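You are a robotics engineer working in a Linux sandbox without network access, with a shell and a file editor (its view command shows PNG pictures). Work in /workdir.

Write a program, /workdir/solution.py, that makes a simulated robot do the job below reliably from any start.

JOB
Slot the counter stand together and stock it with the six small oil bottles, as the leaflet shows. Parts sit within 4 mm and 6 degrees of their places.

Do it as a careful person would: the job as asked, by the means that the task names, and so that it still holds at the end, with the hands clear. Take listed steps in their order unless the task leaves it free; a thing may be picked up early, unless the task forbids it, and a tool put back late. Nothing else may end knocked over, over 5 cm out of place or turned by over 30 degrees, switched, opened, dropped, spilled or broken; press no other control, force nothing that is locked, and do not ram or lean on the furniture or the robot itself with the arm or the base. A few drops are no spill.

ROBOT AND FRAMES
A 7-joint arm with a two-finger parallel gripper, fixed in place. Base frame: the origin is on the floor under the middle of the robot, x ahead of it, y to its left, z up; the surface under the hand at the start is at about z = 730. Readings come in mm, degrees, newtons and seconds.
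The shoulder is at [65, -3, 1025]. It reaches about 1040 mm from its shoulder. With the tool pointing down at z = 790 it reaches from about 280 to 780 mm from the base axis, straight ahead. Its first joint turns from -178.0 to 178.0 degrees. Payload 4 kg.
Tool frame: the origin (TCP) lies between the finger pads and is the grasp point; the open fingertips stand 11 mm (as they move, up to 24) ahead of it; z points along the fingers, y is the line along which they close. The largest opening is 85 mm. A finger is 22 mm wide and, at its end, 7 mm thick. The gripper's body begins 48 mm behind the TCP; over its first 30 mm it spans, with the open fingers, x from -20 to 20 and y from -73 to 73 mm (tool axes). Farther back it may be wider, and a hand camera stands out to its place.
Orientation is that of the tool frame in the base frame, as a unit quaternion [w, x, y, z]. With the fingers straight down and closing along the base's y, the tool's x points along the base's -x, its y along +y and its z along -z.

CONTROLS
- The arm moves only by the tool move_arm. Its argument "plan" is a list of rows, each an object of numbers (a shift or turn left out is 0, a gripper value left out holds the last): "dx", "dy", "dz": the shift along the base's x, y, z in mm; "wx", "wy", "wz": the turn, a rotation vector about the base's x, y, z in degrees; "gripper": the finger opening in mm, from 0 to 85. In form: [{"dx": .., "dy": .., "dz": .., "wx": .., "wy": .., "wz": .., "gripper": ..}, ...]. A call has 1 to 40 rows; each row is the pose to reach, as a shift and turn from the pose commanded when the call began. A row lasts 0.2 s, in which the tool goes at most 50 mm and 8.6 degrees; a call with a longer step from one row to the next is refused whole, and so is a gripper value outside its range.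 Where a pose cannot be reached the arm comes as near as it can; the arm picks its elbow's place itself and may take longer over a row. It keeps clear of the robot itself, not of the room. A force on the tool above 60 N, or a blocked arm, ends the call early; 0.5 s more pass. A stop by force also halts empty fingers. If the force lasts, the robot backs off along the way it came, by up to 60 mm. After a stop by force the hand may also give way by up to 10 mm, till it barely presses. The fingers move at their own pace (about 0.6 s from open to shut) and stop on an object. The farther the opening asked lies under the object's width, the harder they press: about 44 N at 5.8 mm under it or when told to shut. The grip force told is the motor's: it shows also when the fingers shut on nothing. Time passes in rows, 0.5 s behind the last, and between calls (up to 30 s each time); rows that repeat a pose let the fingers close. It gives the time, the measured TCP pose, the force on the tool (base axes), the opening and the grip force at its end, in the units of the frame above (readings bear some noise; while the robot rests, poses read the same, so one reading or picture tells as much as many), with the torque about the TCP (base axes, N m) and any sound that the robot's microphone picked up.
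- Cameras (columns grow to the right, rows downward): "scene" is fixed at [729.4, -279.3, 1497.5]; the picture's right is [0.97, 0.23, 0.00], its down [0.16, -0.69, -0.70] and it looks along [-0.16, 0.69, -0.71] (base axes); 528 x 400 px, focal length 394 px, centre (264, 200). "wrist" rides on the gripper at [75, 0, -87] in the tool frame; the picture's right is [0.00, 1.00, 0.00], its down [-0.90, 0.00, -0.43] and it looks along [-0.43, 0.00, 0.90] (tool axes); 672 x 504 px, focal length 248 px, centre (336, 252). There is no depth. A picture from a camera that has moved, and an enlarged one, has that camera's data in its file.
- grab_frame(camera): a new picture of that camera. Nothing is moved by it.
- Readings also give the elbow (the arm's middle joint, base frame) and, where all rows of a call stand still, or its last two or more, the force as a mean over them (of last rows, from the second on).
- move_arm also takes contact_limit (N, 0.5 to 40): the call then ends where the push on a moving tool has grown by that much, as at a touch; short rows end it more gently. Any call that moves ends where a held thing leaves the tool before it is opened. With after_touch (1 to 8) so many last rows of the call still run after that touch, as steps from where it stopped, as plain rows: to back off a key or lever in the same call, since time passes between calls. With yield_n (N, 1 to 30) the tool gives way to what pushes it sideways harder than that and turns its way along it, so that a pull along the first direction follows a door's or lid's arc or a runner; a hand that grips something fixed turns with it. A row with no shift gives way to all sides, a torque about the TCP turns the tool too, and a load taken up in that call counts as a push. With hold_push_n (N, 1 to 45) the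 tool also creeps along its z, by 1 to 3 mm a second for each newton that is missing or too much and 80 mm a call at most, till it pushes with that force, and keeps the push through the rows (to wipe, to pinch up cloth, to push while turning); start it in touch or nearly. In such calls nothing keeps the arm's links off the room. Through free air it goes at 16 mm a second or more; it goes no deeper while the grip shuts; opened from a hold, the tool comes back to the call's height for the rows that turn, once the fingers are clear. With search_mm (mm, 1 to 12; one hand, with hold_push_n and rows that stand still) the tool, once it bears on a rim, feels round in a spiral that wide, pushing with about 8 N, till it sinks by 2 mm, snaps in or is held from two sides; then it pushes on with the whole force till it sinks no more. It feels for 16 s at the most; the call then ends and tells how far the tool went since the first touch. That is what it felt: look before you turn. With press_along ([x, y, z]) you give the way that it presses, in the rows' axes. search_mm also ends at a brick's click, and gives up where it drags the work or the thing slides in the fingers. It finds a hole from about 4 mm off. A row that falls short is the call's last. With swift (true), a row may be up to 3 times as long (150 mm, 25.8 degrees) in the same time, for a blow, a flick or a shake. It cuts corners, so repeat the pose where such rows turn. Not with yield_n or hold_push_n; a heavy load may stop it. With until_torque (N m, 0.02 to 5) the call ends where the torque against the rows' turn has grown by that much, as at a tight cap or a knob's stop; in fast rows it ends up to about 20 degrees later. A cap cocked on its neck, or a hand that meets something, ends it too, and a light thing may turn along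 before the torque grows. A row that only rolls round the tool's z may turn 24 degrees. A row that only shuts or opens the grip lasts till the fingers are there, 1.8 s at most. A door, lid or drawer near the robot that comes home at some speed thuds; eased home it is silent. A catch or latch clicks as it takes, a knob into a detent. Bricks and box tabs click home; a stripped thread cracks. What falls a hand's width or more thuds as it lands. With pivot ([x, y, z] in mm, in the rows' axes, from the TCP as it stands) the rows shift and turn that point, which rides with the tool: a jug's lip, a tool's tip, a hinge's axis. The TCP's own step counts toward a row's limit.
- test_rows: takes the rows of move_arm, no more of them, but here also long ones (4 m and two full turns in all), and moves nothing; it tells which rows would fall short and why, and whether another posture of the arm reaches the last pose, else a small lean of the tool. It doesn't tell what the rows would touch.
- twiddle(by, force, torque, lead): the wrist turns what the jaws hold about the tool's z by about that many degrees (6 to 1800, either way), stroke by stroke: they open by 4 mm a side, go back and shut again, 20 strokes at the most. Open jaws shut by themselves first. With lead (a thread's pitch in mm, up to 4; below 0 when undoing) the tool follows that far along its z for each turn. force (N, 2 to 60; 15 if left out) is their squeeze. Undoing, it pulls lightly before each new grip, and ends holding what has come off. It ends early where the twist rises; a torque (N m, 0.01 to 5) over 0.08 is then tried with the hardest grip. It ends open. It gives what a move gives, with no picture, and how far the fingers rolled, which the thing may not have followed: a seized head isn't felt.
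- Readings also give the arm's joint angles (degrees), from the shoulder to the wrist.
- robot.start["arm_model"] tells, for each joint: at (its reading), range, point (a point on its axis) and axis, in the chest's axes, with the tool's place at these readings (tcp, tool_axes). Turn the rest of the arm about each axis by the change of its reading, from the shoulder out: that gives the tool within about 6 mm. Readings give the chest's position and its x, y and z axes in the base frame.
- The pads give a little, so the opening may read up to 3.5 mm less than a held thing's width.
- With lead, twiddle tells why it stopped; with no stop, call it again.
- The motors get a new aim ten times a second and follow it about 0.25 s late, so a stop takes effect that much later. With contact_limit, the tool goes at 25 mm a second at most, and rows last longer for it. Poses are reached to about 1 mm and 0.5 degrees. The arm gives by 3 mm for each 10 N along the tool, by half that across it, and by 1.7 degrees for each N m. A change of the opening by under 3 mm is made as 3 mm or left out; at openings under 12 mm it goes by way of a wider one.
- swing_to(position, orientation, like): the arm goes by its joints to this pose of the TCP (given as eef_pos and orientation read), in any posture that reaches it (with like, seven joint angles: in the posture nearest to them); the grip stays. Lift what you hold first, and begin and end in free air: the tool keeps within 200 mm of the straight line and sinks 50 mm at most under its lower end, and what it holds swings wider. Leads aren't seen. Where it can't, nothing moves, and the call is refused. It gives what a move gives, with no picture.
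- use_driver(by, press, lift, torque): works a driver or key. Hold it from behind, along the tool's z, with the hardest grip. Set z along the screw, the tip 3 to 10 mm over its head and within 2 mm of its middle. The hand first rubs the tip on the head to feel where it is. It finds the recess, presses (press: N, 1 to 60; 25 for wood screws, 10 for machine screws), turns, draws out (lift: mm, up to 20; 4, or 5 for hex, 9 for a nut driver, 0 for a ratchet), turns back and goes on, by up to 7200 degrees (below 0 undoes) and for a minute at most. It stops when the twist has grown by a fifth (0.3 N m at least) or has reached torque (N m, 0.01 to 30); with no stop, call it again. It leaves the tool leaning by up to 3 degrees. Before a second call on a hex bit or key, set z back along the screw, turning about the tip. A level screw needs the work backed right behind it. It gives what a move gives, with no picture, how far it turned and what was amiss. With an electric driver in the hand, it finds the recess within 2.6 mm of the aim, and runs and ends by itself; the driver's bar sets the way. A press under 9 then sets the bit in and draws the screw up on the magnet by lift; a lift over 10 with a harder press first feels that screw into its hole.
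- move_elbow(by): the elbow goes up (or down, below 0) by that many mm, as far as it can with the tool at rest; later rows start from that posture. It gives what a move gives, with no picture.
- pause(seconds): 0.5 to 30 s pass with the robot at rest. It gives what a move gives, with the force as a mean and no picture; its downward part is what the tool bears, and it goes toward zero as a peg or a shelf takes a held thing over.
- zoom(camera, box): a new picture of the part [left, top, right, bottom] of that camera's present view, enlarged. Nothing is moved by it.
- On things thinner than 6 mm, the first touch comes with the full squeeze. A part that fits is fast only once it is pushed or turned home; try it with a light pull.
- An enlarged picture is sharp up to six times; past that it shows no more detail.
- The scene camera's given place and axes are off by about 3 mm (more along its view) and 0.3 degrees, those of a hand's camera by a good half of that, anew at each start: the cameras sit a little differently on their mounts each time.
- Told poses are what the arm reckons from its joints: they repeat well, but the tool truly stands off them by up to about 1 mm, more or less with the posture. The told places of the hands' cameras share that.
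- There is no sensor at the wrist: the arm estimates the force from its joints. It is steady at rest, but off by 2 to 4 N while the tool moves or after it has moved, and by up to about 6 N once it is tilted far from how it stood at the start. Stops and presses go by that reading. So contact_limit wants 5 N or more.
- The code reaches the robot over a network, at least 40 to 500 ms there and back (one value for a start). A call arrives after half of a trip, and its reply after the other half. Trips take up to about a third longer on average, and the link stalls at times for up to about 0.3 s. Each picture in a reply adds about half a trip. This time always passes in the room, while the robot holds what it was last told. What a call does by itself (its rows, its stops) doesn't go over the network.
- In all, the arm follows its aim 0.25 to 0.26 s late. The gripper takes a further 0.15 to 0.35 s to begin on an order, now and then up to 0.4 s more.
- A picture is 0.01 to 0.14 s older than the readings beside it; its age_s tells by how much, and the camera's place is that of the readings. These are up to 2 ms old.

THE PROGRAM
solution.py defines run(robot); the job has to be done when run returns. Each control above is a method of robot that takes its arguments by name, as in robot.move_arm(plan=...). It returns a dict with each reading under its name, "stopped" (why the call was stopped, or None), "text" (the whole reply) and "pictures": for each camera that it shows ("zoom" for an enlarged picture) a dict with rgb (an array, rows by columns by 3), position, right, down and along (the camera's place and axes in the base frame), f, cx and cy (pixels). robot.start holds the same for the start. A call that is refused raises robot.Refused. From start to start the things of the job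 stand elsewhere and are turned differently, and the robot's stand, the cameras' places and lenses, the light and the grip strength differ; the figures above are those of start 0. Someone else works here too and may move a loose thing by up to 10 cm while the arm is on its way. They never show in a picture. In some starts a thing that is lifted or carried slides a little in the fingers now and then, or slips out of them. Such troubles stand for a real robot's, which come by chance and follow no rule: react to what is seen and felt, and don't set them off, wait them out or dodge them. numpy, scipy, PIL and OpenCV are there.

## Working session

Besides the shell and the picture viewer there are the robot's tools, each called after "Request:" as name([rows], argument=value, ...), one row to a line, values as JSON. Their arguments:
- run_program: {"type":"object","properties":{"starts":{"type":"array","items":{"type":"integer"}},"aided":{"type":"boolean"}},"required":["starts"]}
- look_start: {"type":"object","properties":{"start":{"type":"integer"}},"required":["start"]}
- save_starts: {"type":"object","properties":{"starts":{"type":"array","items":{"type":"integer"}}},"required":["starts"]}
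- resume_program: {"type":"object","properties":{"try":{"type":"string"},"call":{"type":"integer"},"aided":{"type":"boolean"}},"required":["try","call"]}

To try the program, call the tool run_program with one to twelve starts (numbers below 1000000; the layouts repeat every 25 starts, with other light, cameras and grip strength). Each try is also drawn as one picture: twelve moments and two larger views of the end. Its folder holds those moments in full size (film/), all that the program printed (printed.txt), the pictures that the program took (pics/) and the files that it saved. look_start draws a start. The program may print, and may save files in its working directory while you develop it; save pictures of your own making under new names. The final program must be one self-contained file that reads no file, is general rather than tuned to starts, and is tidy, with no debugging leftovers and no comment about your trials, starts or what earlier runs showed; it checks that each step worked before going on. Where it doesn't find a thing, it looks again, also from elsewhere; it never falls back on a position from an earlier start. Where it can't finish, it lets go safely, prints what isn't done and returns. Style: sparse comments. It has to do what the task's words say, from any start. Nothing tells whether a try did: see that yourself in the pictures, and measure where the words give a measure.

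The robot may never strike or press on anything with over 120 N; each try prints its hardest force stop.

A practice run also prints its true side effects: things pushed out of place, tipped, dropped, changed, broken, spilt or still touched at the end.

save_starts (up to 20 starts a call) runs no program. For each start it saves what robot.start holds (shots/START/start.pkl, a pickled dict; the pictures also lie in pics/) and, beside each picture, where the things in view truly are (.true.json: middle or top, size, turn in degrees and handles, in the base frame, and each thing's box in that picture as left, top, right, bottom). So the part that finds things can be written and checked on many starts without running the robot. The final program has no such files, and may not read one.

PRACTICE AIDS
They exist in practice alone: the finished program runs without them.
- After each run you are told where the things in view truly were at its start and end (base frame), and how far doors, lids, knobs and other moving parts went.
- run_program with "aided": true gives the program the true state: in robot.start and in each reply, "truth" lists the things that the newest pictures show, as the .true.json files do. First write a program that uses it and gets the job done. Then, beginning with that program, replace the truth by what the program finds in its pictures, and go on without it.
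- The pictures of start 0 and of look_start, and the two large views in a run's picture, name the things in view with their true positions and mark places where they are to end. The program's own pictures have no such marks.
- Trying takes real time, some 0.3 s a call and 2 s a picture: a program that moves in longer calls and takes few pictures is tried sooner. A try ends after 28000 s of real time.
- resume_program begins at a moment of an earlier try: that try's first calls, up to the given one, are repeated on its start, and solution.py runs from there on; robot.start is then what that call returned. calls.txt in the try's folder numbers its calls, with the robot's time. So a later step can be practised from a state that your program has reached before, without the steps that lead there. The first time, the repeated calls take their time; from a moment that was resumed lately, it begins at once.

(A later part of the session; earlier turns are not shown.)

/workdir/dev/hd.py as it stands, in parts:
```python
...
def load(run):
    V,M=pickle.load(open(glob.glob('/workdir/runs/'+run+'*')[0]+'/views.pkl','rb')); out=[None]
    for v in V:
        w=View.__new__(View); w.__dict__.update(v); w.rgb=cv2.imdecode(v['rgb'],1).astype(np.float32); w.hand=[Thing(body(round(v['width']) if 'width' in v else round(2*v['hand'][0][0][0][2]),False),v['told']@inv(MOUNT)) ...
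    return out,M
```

Request:
run_program(starts=[12,13,14,15,16,17])

```text
start 12: the program ran to its end; ended at 1284 s after 659 calls; force stops 0; side effects: none; picture: runs/039_start12/film.png
truly, at the start (base frame, mm): stand foot middle [671.0, 258.0, 740.0], turned -42.0 degrees; side panel middle [537.0, 387.0, 845.0], turned -21.0 degrees; side panel middle [717.0, 69.0, 845.0], turned -45.0 degrees; cross brace middle [498.0, 403.0, 760.0], turned 69.0 degrees; yellow price rail middle [459.0, 418.0, 756.0], turned 69.0 degrees; green price rail middle [776.0, 10.0, 756.0], turned 45.0 degrees; sign board middle [747.0, 40.0, 769.0], turned 45.0 degrees; bottle shelf middle [383.0, 248.0, 736.0], turned 146.0 degrees; small palm oil bottle middle [234.0, 419.0, 788.0], turned 106.0 degrees; small palm oil bottle middle [438.0, 537.0, 788.0], turned 110.0 degrees; small palm oil bottle middle [299.0, 376.0, 788.0], turned -128.0 degrees; bottle shelf middle [592.0, -60.0, 736.0], turned -44.0 degrees; small coconut oil bottle middle [900.0, 106.0, 788.0], turned -115.0 degrees; small coconut oil bottle middle [876.0, 181.0, 788.0], turned 72.0 degrees; small coconut oil bottle middle [711.0, -163.0, 788.0], turned 89.0 degrees; pan rest middle [169.0, 480.0, 807.0], turned -135.0 degrees
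truly, at the end (base frame, mm): stand foot middle [637.0, 227.0, 740.0], turned -41.0 degrees; side panel middle [566.0, 289.0, 841.0], turned -41.0 degrees; side panel middle [708.0, 164.0, 841.0], turned -41.0 degrees; cross brace middle [663.0, 256.0, 786.0], turned -41.0 degrees; yellow price rail middle [586.0, 168.0, 796.0], turned -41.0 degrees; green price rail middle [637.0, 227.0, 838.0], turned -41.0 degrees; sign board middle [688.0, 286.0, 946.0], turned -41.0 degrees; bottle shelf middle [611.0, 197.0, 770.0], turned 139.0 degrees; small palm oil bottle middle [654.0, 160.0, 828.0], turned 20.0 degrees; small palm oil bottle middle [611.0, 198.0, 828.0], turned 54.0 degrees; small palm oil bottle middle [569.0, 235.0, 828.0], turned -169.0 degrees; bottle shelf middle [663.0, 256.0, 812.0], turned -41.0 degrees; small coconut oil bottle middle [663.0, 256.0, 870.0], turned -111.0 degrees; small coconut oil bottle middle [619.0, 293.0, 870.0], turned 106.0 degrees; small coconut oil bottle middle [706.0, 220.0, 870.0], turned 123.0 degrees; board holder middle [746.0, 40.0, 742.0], turned -45.0 degrees
[] 14 done
views 134 time 1283.7 cpu 108 MB 316

start 13: the program ran to its end; ended at 1374 s after 596 calls; force stops 0; side effects: none; picture: runs/039_start13/film.png
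truly, at the start (base frame, mm): stand foot middle [592.0, 363.0, 740.0], turned 47.0 degrees; side panel middle [431.0, 433.0, 845.0], turned -50.0 degrees; side panel middle [709.0, 251.0, 845.0], turned -69.0 degrees; cross brace middle [405.0, 465.0, 760.0], turned 40.0 degrees; yellow price rail middle [378.0, 497.0, 756.0], turned 40.0 degrees; green price rail middle [739.0, 173.0, 756.0], turned 21.0 degrees; sign board middle [724.0, 212.0, 769.0], turned 21.0 degrees; bottle shelf middle [336.0, 292.0, 736.0], turned -37.0 degrees; small palm oil bottle middle [541.0, 548.0, 788.0], turned 3.0 degrees; small palm oil bottle middle [248.0, 467.0, 788.0], turned 95.0 degrees; small palm oil bottle middle [326.0, 681.0, 788.0], turned 125.0 degrees; bottle shelf middle [525.0, 122.0, 736.0], turned -56.0 degrees; small coconut oil bottle middle [661.0, -35.0, 788.0], turned 113.0 degrees; small coconut oil bottle middle [711.0, 12.0, 788.0], turned -9.0 degrees; small coconut oil bottle middle [782.0, 33.0, 788.0], turned 29.0 degrees; board holder middle [724.0, 212.0, 742.0], turned -69.0 degrees
truly, at the end (base frame, mm): stand foot middle [580.0, 351.0, 740.0], turned 47.0 degrees; side panel middle [645.0, 420.0, 841.0], turned -133.0 degrees; side panel middle [515.0, 281.0, 841.0], turned -133.0 degrees; cross brace middle [609.0, 324.0, 786.0], turned 47.0 degrees; yellow price rail middle [523.0, 404.0, 796.0], turned 47.0 degrees; green price rail middle [580.0, 350.0, 839.0], turned 47.0 degrees; sign board middle [637.0, 297.0, 946.0], turned 47.0 degrees; bottle shelf middle [552.0, 377.0, 770.0], turned 47.0 degrees; small palm oil bottle middle [590.0, 418.0, 828.0], turned -7.0 degrees; small palm oil bottle middle [552.0, 377.0, 828.0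], turned 36.0 degrees; small palm oil bottle middle [513.0, 336.0, 828.0], turned 66.0 degrees; bottle shelf middle [609.0, 324.0, 812.0], turned 47.0 degrees; small coconut oil bottle middle [570.0, 283.0, 870.0], turned -155.0 degrees; small coconut oil bottle middle [609.0, 324.0, 870.0], turned 23.0 degrees; small coconut oil bottle middle [648.0, 366.0, 870.0], turned 61.0 degrees; board holder middle [405.0, 465.0, 742.0], turned -50.0 degrees
["[93|439] TROUBLE a part slipped out of the fingers ('yellow bottle', array([538.99, 547.01"] 14 done
views 126 time 1373.0 cpu 99 MB 299

start 14: the program ran to its end; ended at 977 s after 497 calls; force stops 0; side effects: cs shelf1 on the floor; picture: runs/039_start14/film.png
truly, at the start (base frame, mm): stand foot middle [610.0, 346.0, 740.0], turned -45.0 degrees; side panel middle [473.0, 454.0, 845.0], turned -30.0 degrees; side panel middle [681.0, 179.0, 845.0], turned -40.0 degrees; cross brace middle [437.0, 475.0, 760.0], turned 60.0 degrees; yellow price rail middle [400.0, 496.0, 756.0], turned 60.0 degrees; green price rail middle [746.0, 126.0, 756.0], turned 50.0 degrees; sign board middle [713.0, 153.0, 769.0], turned 50.0 degrees; bottle shelf middle [364.0, 284.0, 736.0], turned -43.0 degrees; small palm oil bottle middle [334.0, 555.0, 788.0], turned 56.0 degrees; small palm oil bottle middle [232.0, 448.0, 788.0], turned -61.0 degrees; small palm oil bottle middle [384.0, 637.0, 788.0], turned -94.0 degrees; bottle shelf middle [509.0, 107.0, 736.0], turned -43.0 degrees; small coconut oil bottle middle [506.0, 251.0, 788.0], turned 27.0 degrees; small coconut oil bottle middle [644.0, -3.0, 788.0], turned 32.0 degrees; small coconut oil bottle middle [892.0, 241.0, 788.0], turned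 -144.0 degrees; board holder middle [437.0, 475.0, 742.0], turned -30.0 degrees
truly, at the end (base frame, mm): stand foot middle [571.0, 306.0, 740.0], turned -45.0 degrees; side panel middle [502.0, 373.0, 842.0], turned -45.0 degrees; side panel middle [638.0, 240.0, 842.0], turned -44.0 degrees; cross brace middle [598.0, 334.0, 786.0], turned -45.0 degrees; yellow price rail middle [400.0, 496.0, 756.0], turned 60.0 degrees; green price rail middle [745.0, 126.0, 756.0], turned 50.0 degrees; sign board middle [713.0, 153.0, 769.0], turned 50.0 degrees; bottle shelf middle [495.0, 152.0, 736.0], turned -42.0 degrees; small palm oil bottle middle [334.0, 555.0, 788.0], turned 56.0 degrees; small palm oil bottle middle [232.0, 448.0, 788.0], turned -61.0 degrees; small palm oil bottle middle [384.0, 637.0, 788.0], turned -94.0 degrees; bottle shelf middle [310.0, -154.0, 6.0], turned -41.0 degrees; small coconut oil bottle middle [485.0, 231.0, 788.0], turned 32.0 degrees; small coconut oil bottle middle [644.0, -3.0, 788.0], turned 32.0 degrees; small coconut oil bottle middle [892.0, 241.0, 788.0], turned -144.0 degrees; board holder middle [713.0, 153.0, 742.0], turned -40.0 degrees
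Stopped: a part does not stay in its place
[] 3 done
views 99 time 976.5 cpu 109 MB 374
Not done: 2 x shelf not in place
Not done: 1 x green rail not in place
Not done: 1 x yellow rail not in place
Not done: 3 x green bottle not in place
Not done: 3 x yellow bottle not in place
Not done: 1 x sign board not in place

start 15: the program ran to its end; ended at 1139 s after 534 calls; force stops 0; side effects: none; picture: runs/039_start15/film.png
truly, at the start (base frame, mm): stand foot middle [543.0, 353.0, 740.0], turned 45.0 degrees; side panel middle [407.0, 440.0, 845.0], turned -40.0 degrees; side panel middle [631.0, 202.0, 845.0], turned -10.0 degrees; cross brace middle [375.0, 467.0, 760.0], turned 50.0 degrees; yellow price rail middle [343.0, 494.0, 756.0], turned 50.0 degrees; green price rail middle [714.0, 188.0, 756.0], turned 80.0 degrees; sign board middle [672.0, 195.0, 769.0], turned 80.0 degrees; bottle shelf middle [267.0, 294.0, 736.0], turned -38.0 degrees; small palm oil bottle middle [225.0, 483.0, 788.0], turned 2.0 degrees; small palm oil bottle middle [200.0, 598.0, 788.0], turned -155.0 degrees; small palm oil bottle middle [310.0, 559.0, 788.0], turned -69.0 degrees; bottle shelf middle [476.0, 141.0, 736.0], turned -46.0 degrees; small coconut oil bottle middle [600.0, -18.0, 788.0], turned -101.0 degrees; small coconut oil bottle middle [677.0, 36.0, 788.0], turned 127.0 degrees; small coconut oil bottle middle [782.0, 107.0, 788.0], turned -35.0 degrees; pan rest middle [63.0, 586.0, 807.0], turned -135.0 degrees
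truly, at the end (base frame, mm): stand foot middle [544.0, 354.0, 740.0], turned 45.0 degrees; side panel middle [610.0, 420.0, 842.0], turned -135.0 degrees; side panel middle [477.0, 286.0, 841.0], turned -135.0 degrees; cross brace middle [572.0, 326.0, 786.0], turned 45.0 degrees; yellow price rail middle [488.0, 408.0, 796.0], turned 45.0 degrees; green price rail middle [544.0, 353.0, 838.0], turned 45.0 degrees; sign board middle [599.0, 298.0, 947.0], turned 45.0 degrees; bottle shelf middle [572.0, 326.0, 812.0], turned -135.0 degrees; small palm oil bottle middle [516.0, 381.0, 828.0], turned -43.0 degrees; small palm oil bottle middle [476.0, 341.0, 828.0], turned 131.0 degrees; small palm oil bottle middle [557.0, 420.0, 828.0], turned -84.0 degrees; bottle shelf middle [516.0, 381.0, 770.0], turned 45.0 degrees; small coconut oil bottle middle [532.0, 286.0, 870.0], turned -11.0 degrees; small coconut oil bottle middle [572.0, 327.0, 870.0], turned 157.0 degrees; small coconut oil bottle middle [612.0, 367.0, 870.0], turned -5.0 degrees; board holder middle [374.0, 468.0, 742.0], turned -40.0 degrees
[] 14 done
views 111 time 1138.2 cpu 91 MB 290

start 16: the program ran to its end; ended at 1147 s after 574 calls; force stops 0; side effects: none; picture: runs/039_start16/film.png
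truly, at the start (base frame, mm): stand foot middle [527.0, 269.0, 740.0], turned -45.0 degrees; side panel middle [323.0, 402.0, 845.0], turned -41.0 degrees; side panel middle [629.0, 105.0, 845.0], turned -43.0 degrees; cross brace middle [291.0, 430.0, 760.0], turned 49.0 degrees; yellow price rail middle [260.0, 457.0, 756.0], turned 49.0 degrees; green price rail middle [691.0, 48.0, 756.0], turned 47.0 degrees; sign board middle [660.0, 76.0, 769.0], turned 47.0 degrees; bottle shelf middle [274.0, 200.0, 736.0], turned -42.0 degrees; small palm oil bottle middle [122.0, 471.0, 788.0], turned -13.0 degrees; small palm oil bottle middle [176.0, 327.0, 788.0], turned 128.0 degrees; small palm oil bottle middle [246.0, 534.0, 788.0], turned 142.0 degrees; bottle shelf middle [478.0, 28.0, 736.0], turned -41.0 degrees; small coconut oil bottle middle [700.0, -64.0, 788.0], turned 160.0 degrees; small coconut oil bottle middle [736.0, 258.0, 788.0], turned 79.0 degrees; small coconut oil bottle middle [621.0, -101.0, 788.0], turned -101.0 degrees; board holder middle [660.0, 76.0, 742.0], turned -43.0 degrees
truly, at the end (base frame, mm): stand foot middle [527.0, 269.0, 740.0], turned -45.0 degrees; side panel middle [461.0, 335.0, 842.0], turned -45.0 degrees; side panel middle [595.0, 201.0, 842.0], turned -45.0 degrees; cross brace middle [555.0, 296.0, 787.0], turned -45.0 degrees; yellow price rail middle [472.0, 214.0, 797.0], turned -45.0 degrees; green price rail middle [528.0, 268.0, 838.0], turned -45.0 degrees; sign board middle [584.0, 322.0, 947.0], turned -45.0 degrees; bottle shelf middle [556.0, 296.0, 813.0], turned -45.0 degrees; small palm oil bottle middle [540.0, 201.0, 828.0], turned -118.0 degrees; small palm oil bottle middle [460.0,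 281.0, 828.0], turned 84.0 degrees; small palm oil bottle middle [500.0, 241.0, 828.0], turned 67.0 degrees; bottle shelf middle [500.0, 241.0, 770.0], turned -45.0 degrees; small coconut oil bottle middle [555.0, 295.0, 871.0], turned -155.0 degrees; small coconut oil bottle middle [515.0, 336.0, 870.0], turned 79.0 degrees; small coconut oil bottle middle [596.0, 256.0, 871.0], turned -71.0 degrees; board holder middle [660.0, 76.0, 742.0], turned -43.0 degrees
["[76|339] TROUBLE the green bottle does not go in ('green bottle', array([556.71, 294.75, 8"] 14 done
views 124 time 1146.4 cpu 94 MB 292

start 17: the program ran to its end; ended at 1058 s after 525 calls; force stops 0; side effects: none; picture: runs/039_start17/film.png
truly, at the start (base frame, mm): stand foot middle [474.0, 312.0, 740.0], turned -141.0 degrees; side panel middle [337.0, 416.0, 845.0], turned -61.0 degrees; side panel middle [587.0, 210.0, 845.0], turned -54.0 degrees; cross brace middle [317.0, 452.0, 760.0], turned 29.0 degrees; yellow price rail middle [296.0, 489.0, 756.0], turned 29.0 degrees; green price rail middle [637.0, 142.0, 756.0], turned 36.0 degrees; sign board middle [612.0, 176.0, 769.0], turned 36.0 degrees; bottle shelf middle [221.0, 267.0, 736.0], turned -51.0 degrees; small palm oil bottle middle [137.0, 433.0, 788.0], turned -75.0 degrees; small palm oil bottle middle [333.0, 641.0, 788.0], turned -32.0 degrees; small palm oil bottle middle [174.0, 594.0, 788.0], turned 129.0 degrees; bottle shelf middle [441.0, 61.0, 736.0], turned -50.0 degrees; small coconut oil bottle middle [613.0, -44.0, 788.0], turned -31.0 degrees; small coconut oil bottle middle [766.0, 307.0, 788.0], turned 51.0 degrees; small coconut oil bottle middle [783.0, 90.0, 788.0], turned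 41.0 degrees; board holder middle [612.0, 176.0, 742.0], turned -54.0 degrees
truly, at the end (base frame, mm): stand foot middle [474.0, 312.0, 740.0], turned -141.0 degrees; side panel middle [547.0, 372.0, 841.0], turned -141.0 degrees; side panel middle [400.0, 252.0, 841.0], turned -141.0 degrees; cross brace middle [499.0, 282.0, 786.0], turned 39.0 degrees; yellow price rail middle [424.0, 372.0, 796.0], turned 39.0 degrees; green price rail middle [474.0, 312.0, 838.0], turned 39.0 degrees; sign board middle [523.0, 252.0, 947.0], turned 39.0 degrees; bottle shelf middle [449.0, 342.0, 770.0], turned -141.0 degrees; small palm oil bottle middle [450.0, 342.0, 828.0], turned -156.0 degrees; small palm oil bottle middle [494.0, 379.0, 828.0], turned -68.0 degrees; small palm oil bottle middle [405.0, 306.0, 828.0], turned 63.0 degrees; bottle shelf middle [499.0, 282.0, 812.0], turned 39.0 degrees; small coconut oil bottle middle [454.0, 247.0, 870.0], turned 68.0 degrees; small coconut oil bottle middle [543.0, 318.0, 870.0], turned 60.0 degrees; small coconut oil bottle middle [499.0, 283.0, 870.0], turned 80.0 degrees; board holder middle [317.0, 452.0, 742.0], turned -61.0 degrees
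[] 14 done
views 109 time 1057.5 cpu 87 MB 300
```

Request:
look_start(start=13)

```text
time: 0.0
eef_pos: [546.9, -71.6, 1017.1]
orientation: [0.001, 0.0, 1.0, 0.0]
force: [0.0, 0.0, 0.0]
torque: [0.0, 0.0, 0.0]
gripper_width: 85.2
grasp_force: 0.1
joint angles: [17.8, 30.1, 44.1, 78.7, -20.8, 79.3, -153.8]
elbow: [267.1, 59.0, 1387.1]
chest position: [0.1, -0.0, 1024.8]
chest axes: [[1.0, 0.0, 0.0], [0.0, 1.0, 0.0], [0.0, 0.0, 1.0]]
pictures: runs/040_start13/pics/000_scene.png, runs/040_start13/pics/000_wrist.png
```

View /workdir/runs/039_start13/film.png

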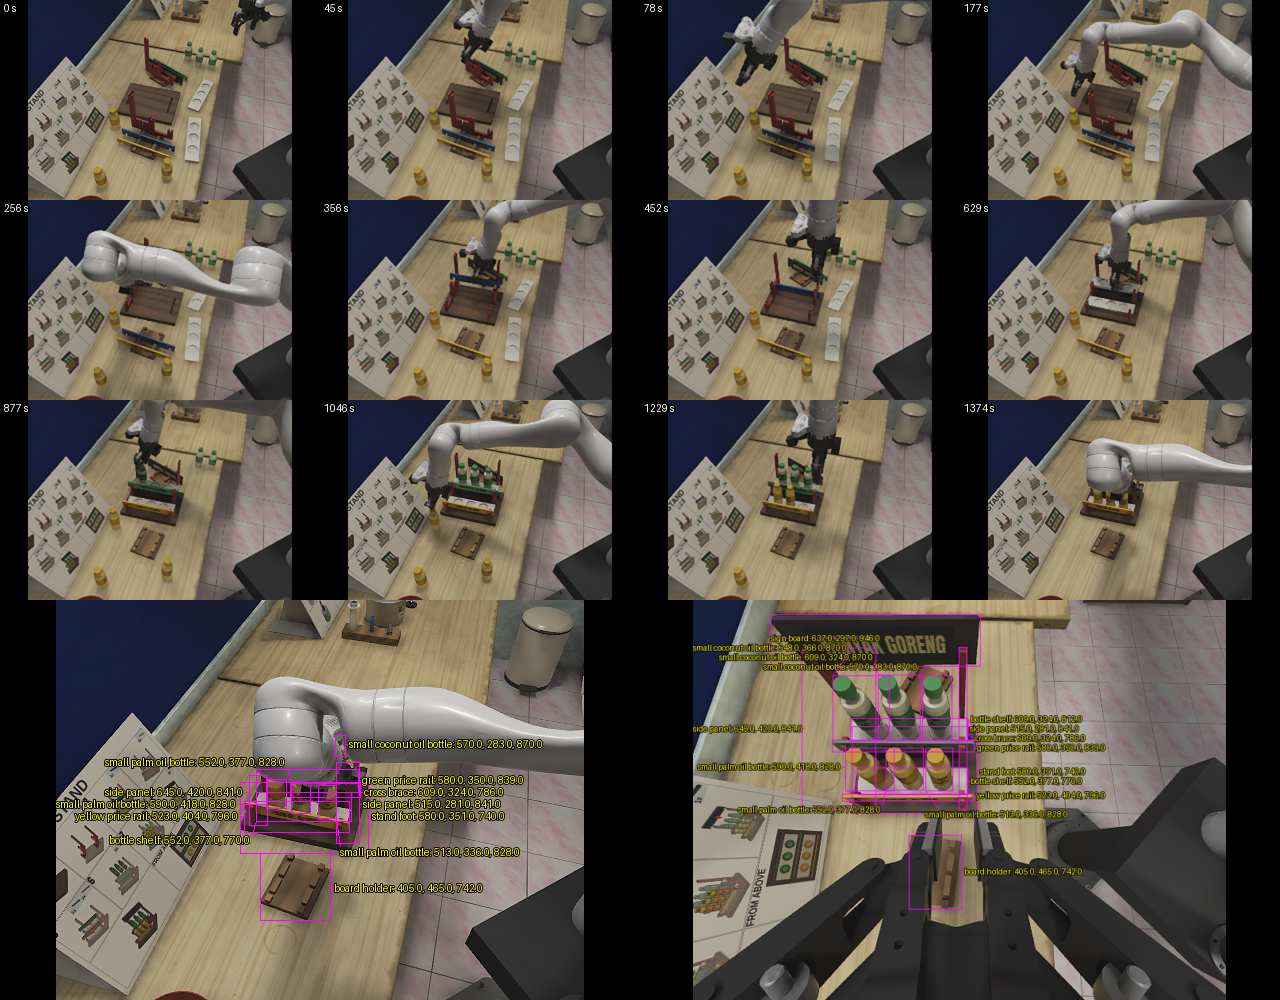

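```bash
cd /workdir; grep -vE 'fingers|swing|sits |foot \[| miss |hull|eased|swept|guess' runs/039_start14/log.txt | sed 's/  */ /g' | cut -c1-150 | head -120
```

```text
[2|9] found foot 1.55 [611.47 345.49 730. ] 135 
[7|24] lens [-0.49 0.56 -1.96 -0.15 -0.03 -0.07 0.61 0.59 0.08] 0.9824010056568196
[12|39] found side panel 1.43 [681.71 178.85 742. ] 50 
[12|39] found side panel 1.38 [473.6 453.51 742. ] 60 
[12|39] found cross brace 1.58 [437.68 475.05 742. ] 60 
[12|39] found sign board 1.36 [713.56 152.13 742. ] 51 
[12|39] found green rail 1.62 [746.36 126.56 742. ] 50 
[12|39] found yellow rail 1.29 [401.22 495.8 742. ] 60 
[12|39] weak shelf 1.04 [512.28 109.35 730. ] 134 
[12|39] weak shelf 0.8 [1138.52 431.25 730. ] 135 
[12|39] found green bottle 1.79 [644.58 -3.18 730. ] 0 
[12|39] found green bottle 1.59 [506.57 251.18 730. ] 0 
[12|39] found green bottle 1.59 [893.39 240.52 730. ] 0 
[12|39] found yellow bottle 1.75 [335.64 554.48 730. ] 0 
[12|39] found yellow bottle 1.74 [385.12 636.76 730. ] 0 
[12|39] found yellow bottle 1.54 [232.62 447.91 730. ] 0 
[16|51] found side panel 1.44 [473.75 453.4 742. ] 60 
[16|51] found side panel 1.41 [681.72 178.94 742. ] 50 
[16|51] found cross brace 1.51 [437.25 474. 742. ] 60 
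[16|51] found sign board 1.33 [714.14 152.82 742. ] 51 
[16|51] found green rail 1.7 [746.46 126.41 742. ] 50 
[16|51] found yellow rail 1.37 [401.07 495.48 742. ] 60 
[16|51] found shelf 1.76 [364.44 283.51 730. ] 137 
[16|51] found shelf 1.72 [510.1 106.68 730. ] 137 
[16|51] found green bottle 1.69 [644.53 -3.01 730. ] 0 
[16|51] found green bottle 1.6 [893.35 240.6 730. ] 0 
[16|51] found green bottle 1.58 [506.65 251.15 730. ] 0 
[16|51] found yellow bottle 1.74 [385.25 636.53 730. ] 0 
[16|51] found yellow bottle 1.74 [335.79 554.22 730. ] 0 
[16|51] found yellow bottle 1.63 [232.55 448.31 730. ] 0 
[16|51] pull 1147.909090909091 [-40.74 -41.29 0. ]
[18|62] plan 0.1
[18|62] stage seat side panel 1
[18|65] pick side panel [ 2. 0. 81.56] lean 26 firm [ 44. 42. 0. 98. -24. 17. 37.]
[19|70] sight [-0.2 -0.07 0. 0. 0. -0.13] 0.98 
[21|75] sight [ 0.16 -0.15 0. 0. 0. 0.07] 0.99 
[21|76] width 8.8 [ 2.6 -1. 1.3] 37.9
[23|82] in hand [ 0.12 0.19 -0.5 -0.11 0.32 -0.13] 1.0 
[24|83] stand [ 0.87 -0.77 0. 0. 0. -0.07] 0.96
[24|88] pushed [ 0.62 -0.31 -0.69 -0.16 -0.25 -0.35] [ 1.1 -1.9 0.7] [0.15, -0.15, 0.21]
[25|93] lean [0.2] 
[25|93] plan 0.6
[25|93] stage seat side panel 1
[25|96] pick side panel [ 2. 0. 81.56] lean 26 firm [ 8. 47. 0. 85. -33. 33. 68.]
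[26|101] sight [ 0.08 -0.11 -0. 0. 0. 0.15] 0.91 
[28|106] sight [-0.02 -0.03 0. 0. 0. 0.05] 0.98 
[28|107] width 8.8 [ 2.4 -1.8 0.7] 38.0
[30|113] in hand [ 0. 0.85 -0.88 -0.05 0.04 -0.01] 0.99 
[31|114] stand [ 0.53 -0.5 0. 0. 0. -0.03] 0.95
[31|119] pushed [ 0.27 0.28 -0.44 0.12 -0.22 0.39] [ 3. -1.8 5.4] [-0.26, 0.28, 0.01]
[32|124] lean [0.1, 0.1] 
[32|124] plan 1.7
[32|124] stage seat cross brace 1
[32|127] pick cross brace [-4. 0. 37.22] lean 16 firm [50. 47. 0. 91. -6. 26. 15.]
[33|132] sight [ 0.73 -0.09 0. 0. 0. 0.01] 0.99 
[35|137] sight [-0.11 -0.18 0. 0. 0. 0.1 ] 0.94 
[35|138] width 6.0 [-0.5 0.1 1.4] 36.7
[37|144] in hand [ 0. -0.12 0.64 -0. -0. -0.41] 0.92 
[38|145] stand [ 0.48 -0.29 0. 0. 0. -0.02] 0.91
[38|158] centred [-0.69 0.63 2.38] [-2.6 1.9 9.8]
[39|163] lean [-2.0, -0.9] 
[39|166] plan 0.2
[40|170] stand [ 0.13 -0.06 0. 0. 0. 0.07] 0.73
[40|175] plumbed 0 [ 0.7 0.14 -0.01] [-0.7 -2.2 7.3]
[41|180] plan 0.0
[42|184] stand [ 0.47 -0.27 0. 0. 0. -0.03] 0.86
[42|189] plumbed 0 [0.04 0.89 0.11] [2.9 0.1 5.8]
[43|194] lean [-0.2, 0.3] 
[43|194] plan 0.5
[43|194] stage drag shelf [ 6.8 -13.37 0. ] 12 lean 20
[43|201] touched [-0.05 0.07 -6.05] [0.7 0. 3.6]
[43|202] pressed [0.4 0.2 5.6]
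[43|203] dragged [ 7.75 -13.53 -6.15] [ 2.1 -1.6 6.4]
[47|220] examined shelf [1.68 1.64 0.91 0.68 0.15 0.15] [517.4 93.51 736.63] [ 0.01 -0.01 1. ] 
[47|220] plan 1.7
[47|220] stage aside shelf 2
[47|223] pick shelf [ 0. 0. 23.23] lean 6 firm [ 47. 41. 0. 113. 13. 27. -102.]
[48|228] sight [ 0.84 -0.12 0. 0. 0. -0.02] 1.0 
[50|233] sight [ 0.01 0.05 0. 0. 0. -0.03] 0.95 
[50|234] width 54.1 [ 1.9 -1. 1.7] 37.6
[52|240] in hand [ 0.03 -0.22 0.56 0.21 0.29 -0.04] 1.0 
[52|242] set down 0 [-0.27 0.17 0.36] [ 3.3 -0.6 2.8]
[52|244] plan 0.7
[52|244] stage drag shelf [ -3.65 -14.55 0. ] 12 lean 20
[52|251] touched [-0.63 -0.14 -5.41] [ 2.6 -2.5 0.6]
[52|252] pressed [ 2.2 -3.2 5.7]
[52|253] dragged [ -3.63 -13.24 -5.41] [ 4.6 -0.7 5.7]
[56|270] examined shelf [1.82 1.77 1.82 1.77 0.56 0.47] [357.18 294.09 736.42] [-0. 0. 1.] 
[56|270] plan 0.4
[56|270] stage drag shelf [ -5.64 -13.9 0. ] 12 lean 20
[56|277] touched [ 0.14 -0.34 -6.38] [ 1.6 -1.3 3.2]
[56|278] pressed [ 1.3 -1.4 5.8]
[56|279] dragged [ -3.86 -10.94 -6.58] [4.7 3.5 6.7]
[60|296] examined shelf [ 1.75 1.66 -0.25 -0.19 0.46 0.44] [512.03 81.77 736.29] [0. 0.01 1. ] 
[60|296] plan 4.5
[60|296] stage aside shelf 5
[60|299] pick shelf [-45. 0. 26.19] lean 0 [ 51. 41. 0. 111. -0. 28. 79.]
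[61|304] sight [ 0.8 -0.15 0. 0. 0. 0.03] 0.89 
[63|309] sight [-0.41 0.23 -0. -0. 0. -0.04] 0.75 
[63|310] width 54.1 [ 1.8 -0.6 1.8] 38.2
[65|316] in hand [ 0. 0.12 -0.11 0.38 -0.58 0.05] 0.78 
[65|318] set down 0 [ 0.37 0.04 -0.17] [ 2.7 -0.1 2.2]
[65|320] plan 0.4
[65|320] stage drag shelf [-22.38 -39.04 0. ] 12 lean 20
[65|327] touched [-0.1 0.14 -6.4 ] [ 2. -0.9 2.8]
[65|328] pressed [ 1. -1.7 7.4]
[65|329] dragged [-22.2 -38.46 -9.3 ] [ 3.1 -1.2 2.7]
[65|330] SOUND ['heard: thud, thud']
[69|346] examined shelf [ 0.02 -0.01 0.08 -0.2 -0.04 -0.15] [490.33 42.4 734.63] [-0. 0.06 1. ] 
[69|346] plan 4.4
[69|346] stage aside shelf 7
[69|349] pick shelf [45. 0. 26.19] lean 0 [ 34. 41. 0. 110. 0. 28. 92.]
[70|354] sight [-0.36 0.06 -0. -0. -0. -0.09] 0.97 
[72|359] sight [-0.14 -0.03 -0. -0. -0. -0.01] 0.86 
[72|360] width 54.1 [ 2.7 -0.7 2.2] 37.3
[74|367] in hand [-0.09 -0.05 -0.14 -0.13 -0.4 0.09] 0.84 
[74|369] set down 0 [-0.68 0.13 0.77] [ 3. -1.2 0.7]
[74|371] plan 4.4
[74|371] stage aside shelf 8
[74|374] pick shelf [45. 0. 26.19] lean 0 [ 21. 44. 0. 103. -0. 33. -62.]
```

```bash
cd /workdir; python - <<'EOF'
from PIL import Image
a=Image.open('runs/040_start13/pics/000_scene.png'); print(a.size)
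a.resize((a.width*2,a.height*2),Image.LANCZOS).save('/tmp/m.png')
EOF
ls runs/040_start13/pics runs/039_start13/film; ls shots | tr '\n' ' '; ls pics | head
```

```text
(528, 400)
runs/039_start13/film:
00_0s.png
01_45s.png
02_78s.png
03_177s.png
04_256s.png
05_356s.png
06_452s.png
07_629s.png
08_877s.png
09_1046s.png
10_1229s.png
11_1374s.png

runs/040_start13/pics:
000_scene.json
000_scene.png
000_wrist.json
000_wrist.png
0 1 10 11 2 3 4 5 6 7 8 9 
```

View /tmp/m.png

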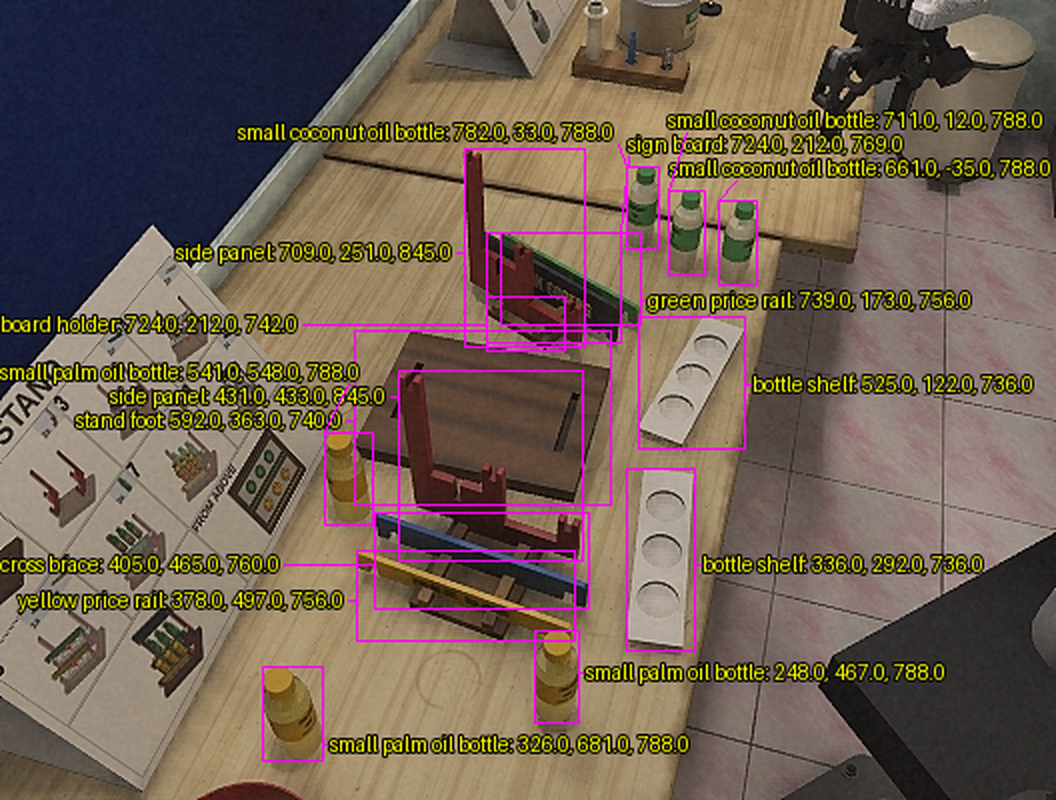

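Request:
save_starts(starts=[12,13,14,15,16,17])

```text
shots/12: start.pkl, pics/000_scene.true.json, pics/000_wrist.true.json
shots/13: start.pkl, pics/000_scene.true.json, pics/000_wrist.true.json
shots/14: start.pkl, pics/000_scene.true.json, pics/000_wrist.true.json
shots/15: start.pkl, pics/000_scene.true.json, pics/000_wrist.true.json
shots/16: start.pkl, pics/000_scene.true.json, pics/000_wrist.true.json
shots/17: start.pkl, pics/000_scene.true.json, pics/000_wrist.true.json
```

```bash
cd /workdir; ls runs | head -8; for d in runs/00[2-4]*; do echo $d; ls $d $d/pics | tr '\n' ' ' | cut -c1-700; echo; done; python - <<'EOF'
import json
for s in range(18):
    d=json.load(open(f'/workdir/shots/{s}/pics/000_scene.true.json'))
    tr=d if isinstance(d,list) else d.get('things',d)
    f=[t for t in tr if t['name']=='stand foot'][0]
    print(s,f['centre'],f['yaw'],f['size'],sorted({t['name'] for t in tr}-{'stand foot','side panel','cross brace','yellow price rail','green price rail','sign board','bottle shelf','small palm oil bottle','small coconut oil bottle'}))
EOF
```

```text
002_start0
020_start1
021_start0
021_start1
021_start2
021_start3
021_start4
021_start7
runs/002_start0
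runs/002_start0: calls.txt film film.png pics printed.txt solution.py  runs/002_start0/pics: 000_scene.json 000_scene.png 000_wrist.json 000_wrist.png 001_zoom.json 001_zoom.png 002_zoom.json 002_zoom.png 003_zoom.json 003_zoom.png 004_zoom.json 004_zoom.png 005_zoom.json 005_zoom.png 006_zoom.json 006_zoom.png 007_zoom.json 007_zoom.png 008_zoom.json 008_zoom.png 009_zoom.json 009_zoom.png 

0 [587.0, 397.0, 740.0] -54.0 [250.0, 190.0, 20.0] ['pan rest']
1 [508.0, 387.0, 740.0] -37.0 [250.0, 190.0, 20.0] ['board holder']
2 [499.0, 319.0, 740.0] -55.0 [250.0, 190.0, 20.0] ['pan rest']
3 [515.0, 273.0, 740.0] 149.0 [250.0, 190.0, 20.0] ['board holder']
4 [599.0, 266.0, 740.0] -137.0 [250.0, 190.0, 20.0] ['board holder']
5 [615.0, 373.0, 740.0] -43.0 [250.0, 190.0, 20.0] []
6 [502.0, 337.0, 740.0] -50.0 [250.0, 190.0, 20.0] ['pan rest']
7 [558.0, 303.0, 740.0] -44.0 [250.0, 190.0, 20.0] ['board holder']
8 [581.0, 236.0, 740.0] -42.0 [250.0, 190.0, 20.0] ['board holder']
9 [464.0, 381.0, 740.0] -43.0 [250.0, 190.0, 20.0] ['board holder']
10 [489.0, 307.0, 740.0] -40.0 [250.0, 190.0, 20.0] ['board holder']
11 [613.0, 274.0, 740.0] -50.0 [250.0, 190.0, 20.0] ['pan rest']
12 [671.0, 258.0, 740.0] -42.0 [250.0, 190.0, 20.0] ['pan rest']
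13 [592.0, 363.0, 740.0] 47.0 [250.0, 190.0, 20.0] ['board holder']
14 [610.0, 346.0, 740.0] -45.0 [250.0, 190.0, 20.0] ['board holder']
15 [543.0, 353.0, 740.0] 45.0 [250.0, 190.0, 20.0] ['pan rest']
16 [527.0, 269.0, 740.0] -45.0 [250.0, 190.0, 20.0] ['board holder']
17 [474.0, 312.0, 740.0] -141.0 [250.0, 190.0, 20.0] ['board holder']
```

```bash
cd /workdir; python - <<'EOF'
from PIL import Image
import glob
f=sorted(glob.glob('runs/002_start0/pics/*zoom.png'))
ims=[Image.open(x) for x in f]; print([i.size for i in ims])
W,H=448,336
m=Image.new('RGB',(W*3,H*3))
for k,i in enumerate(ims[:9]): m.paste(i.resize((W,H),Image.LANCZOS),(k%3*W,k//3*H))
m.save('/tmp/m.png')
EOF
```

```text
[(528, 400), (528, 400), (528, 400), (528, 400), (528, 400), (528, 400), (528, 400), (528, 400), (528, 400)]
```

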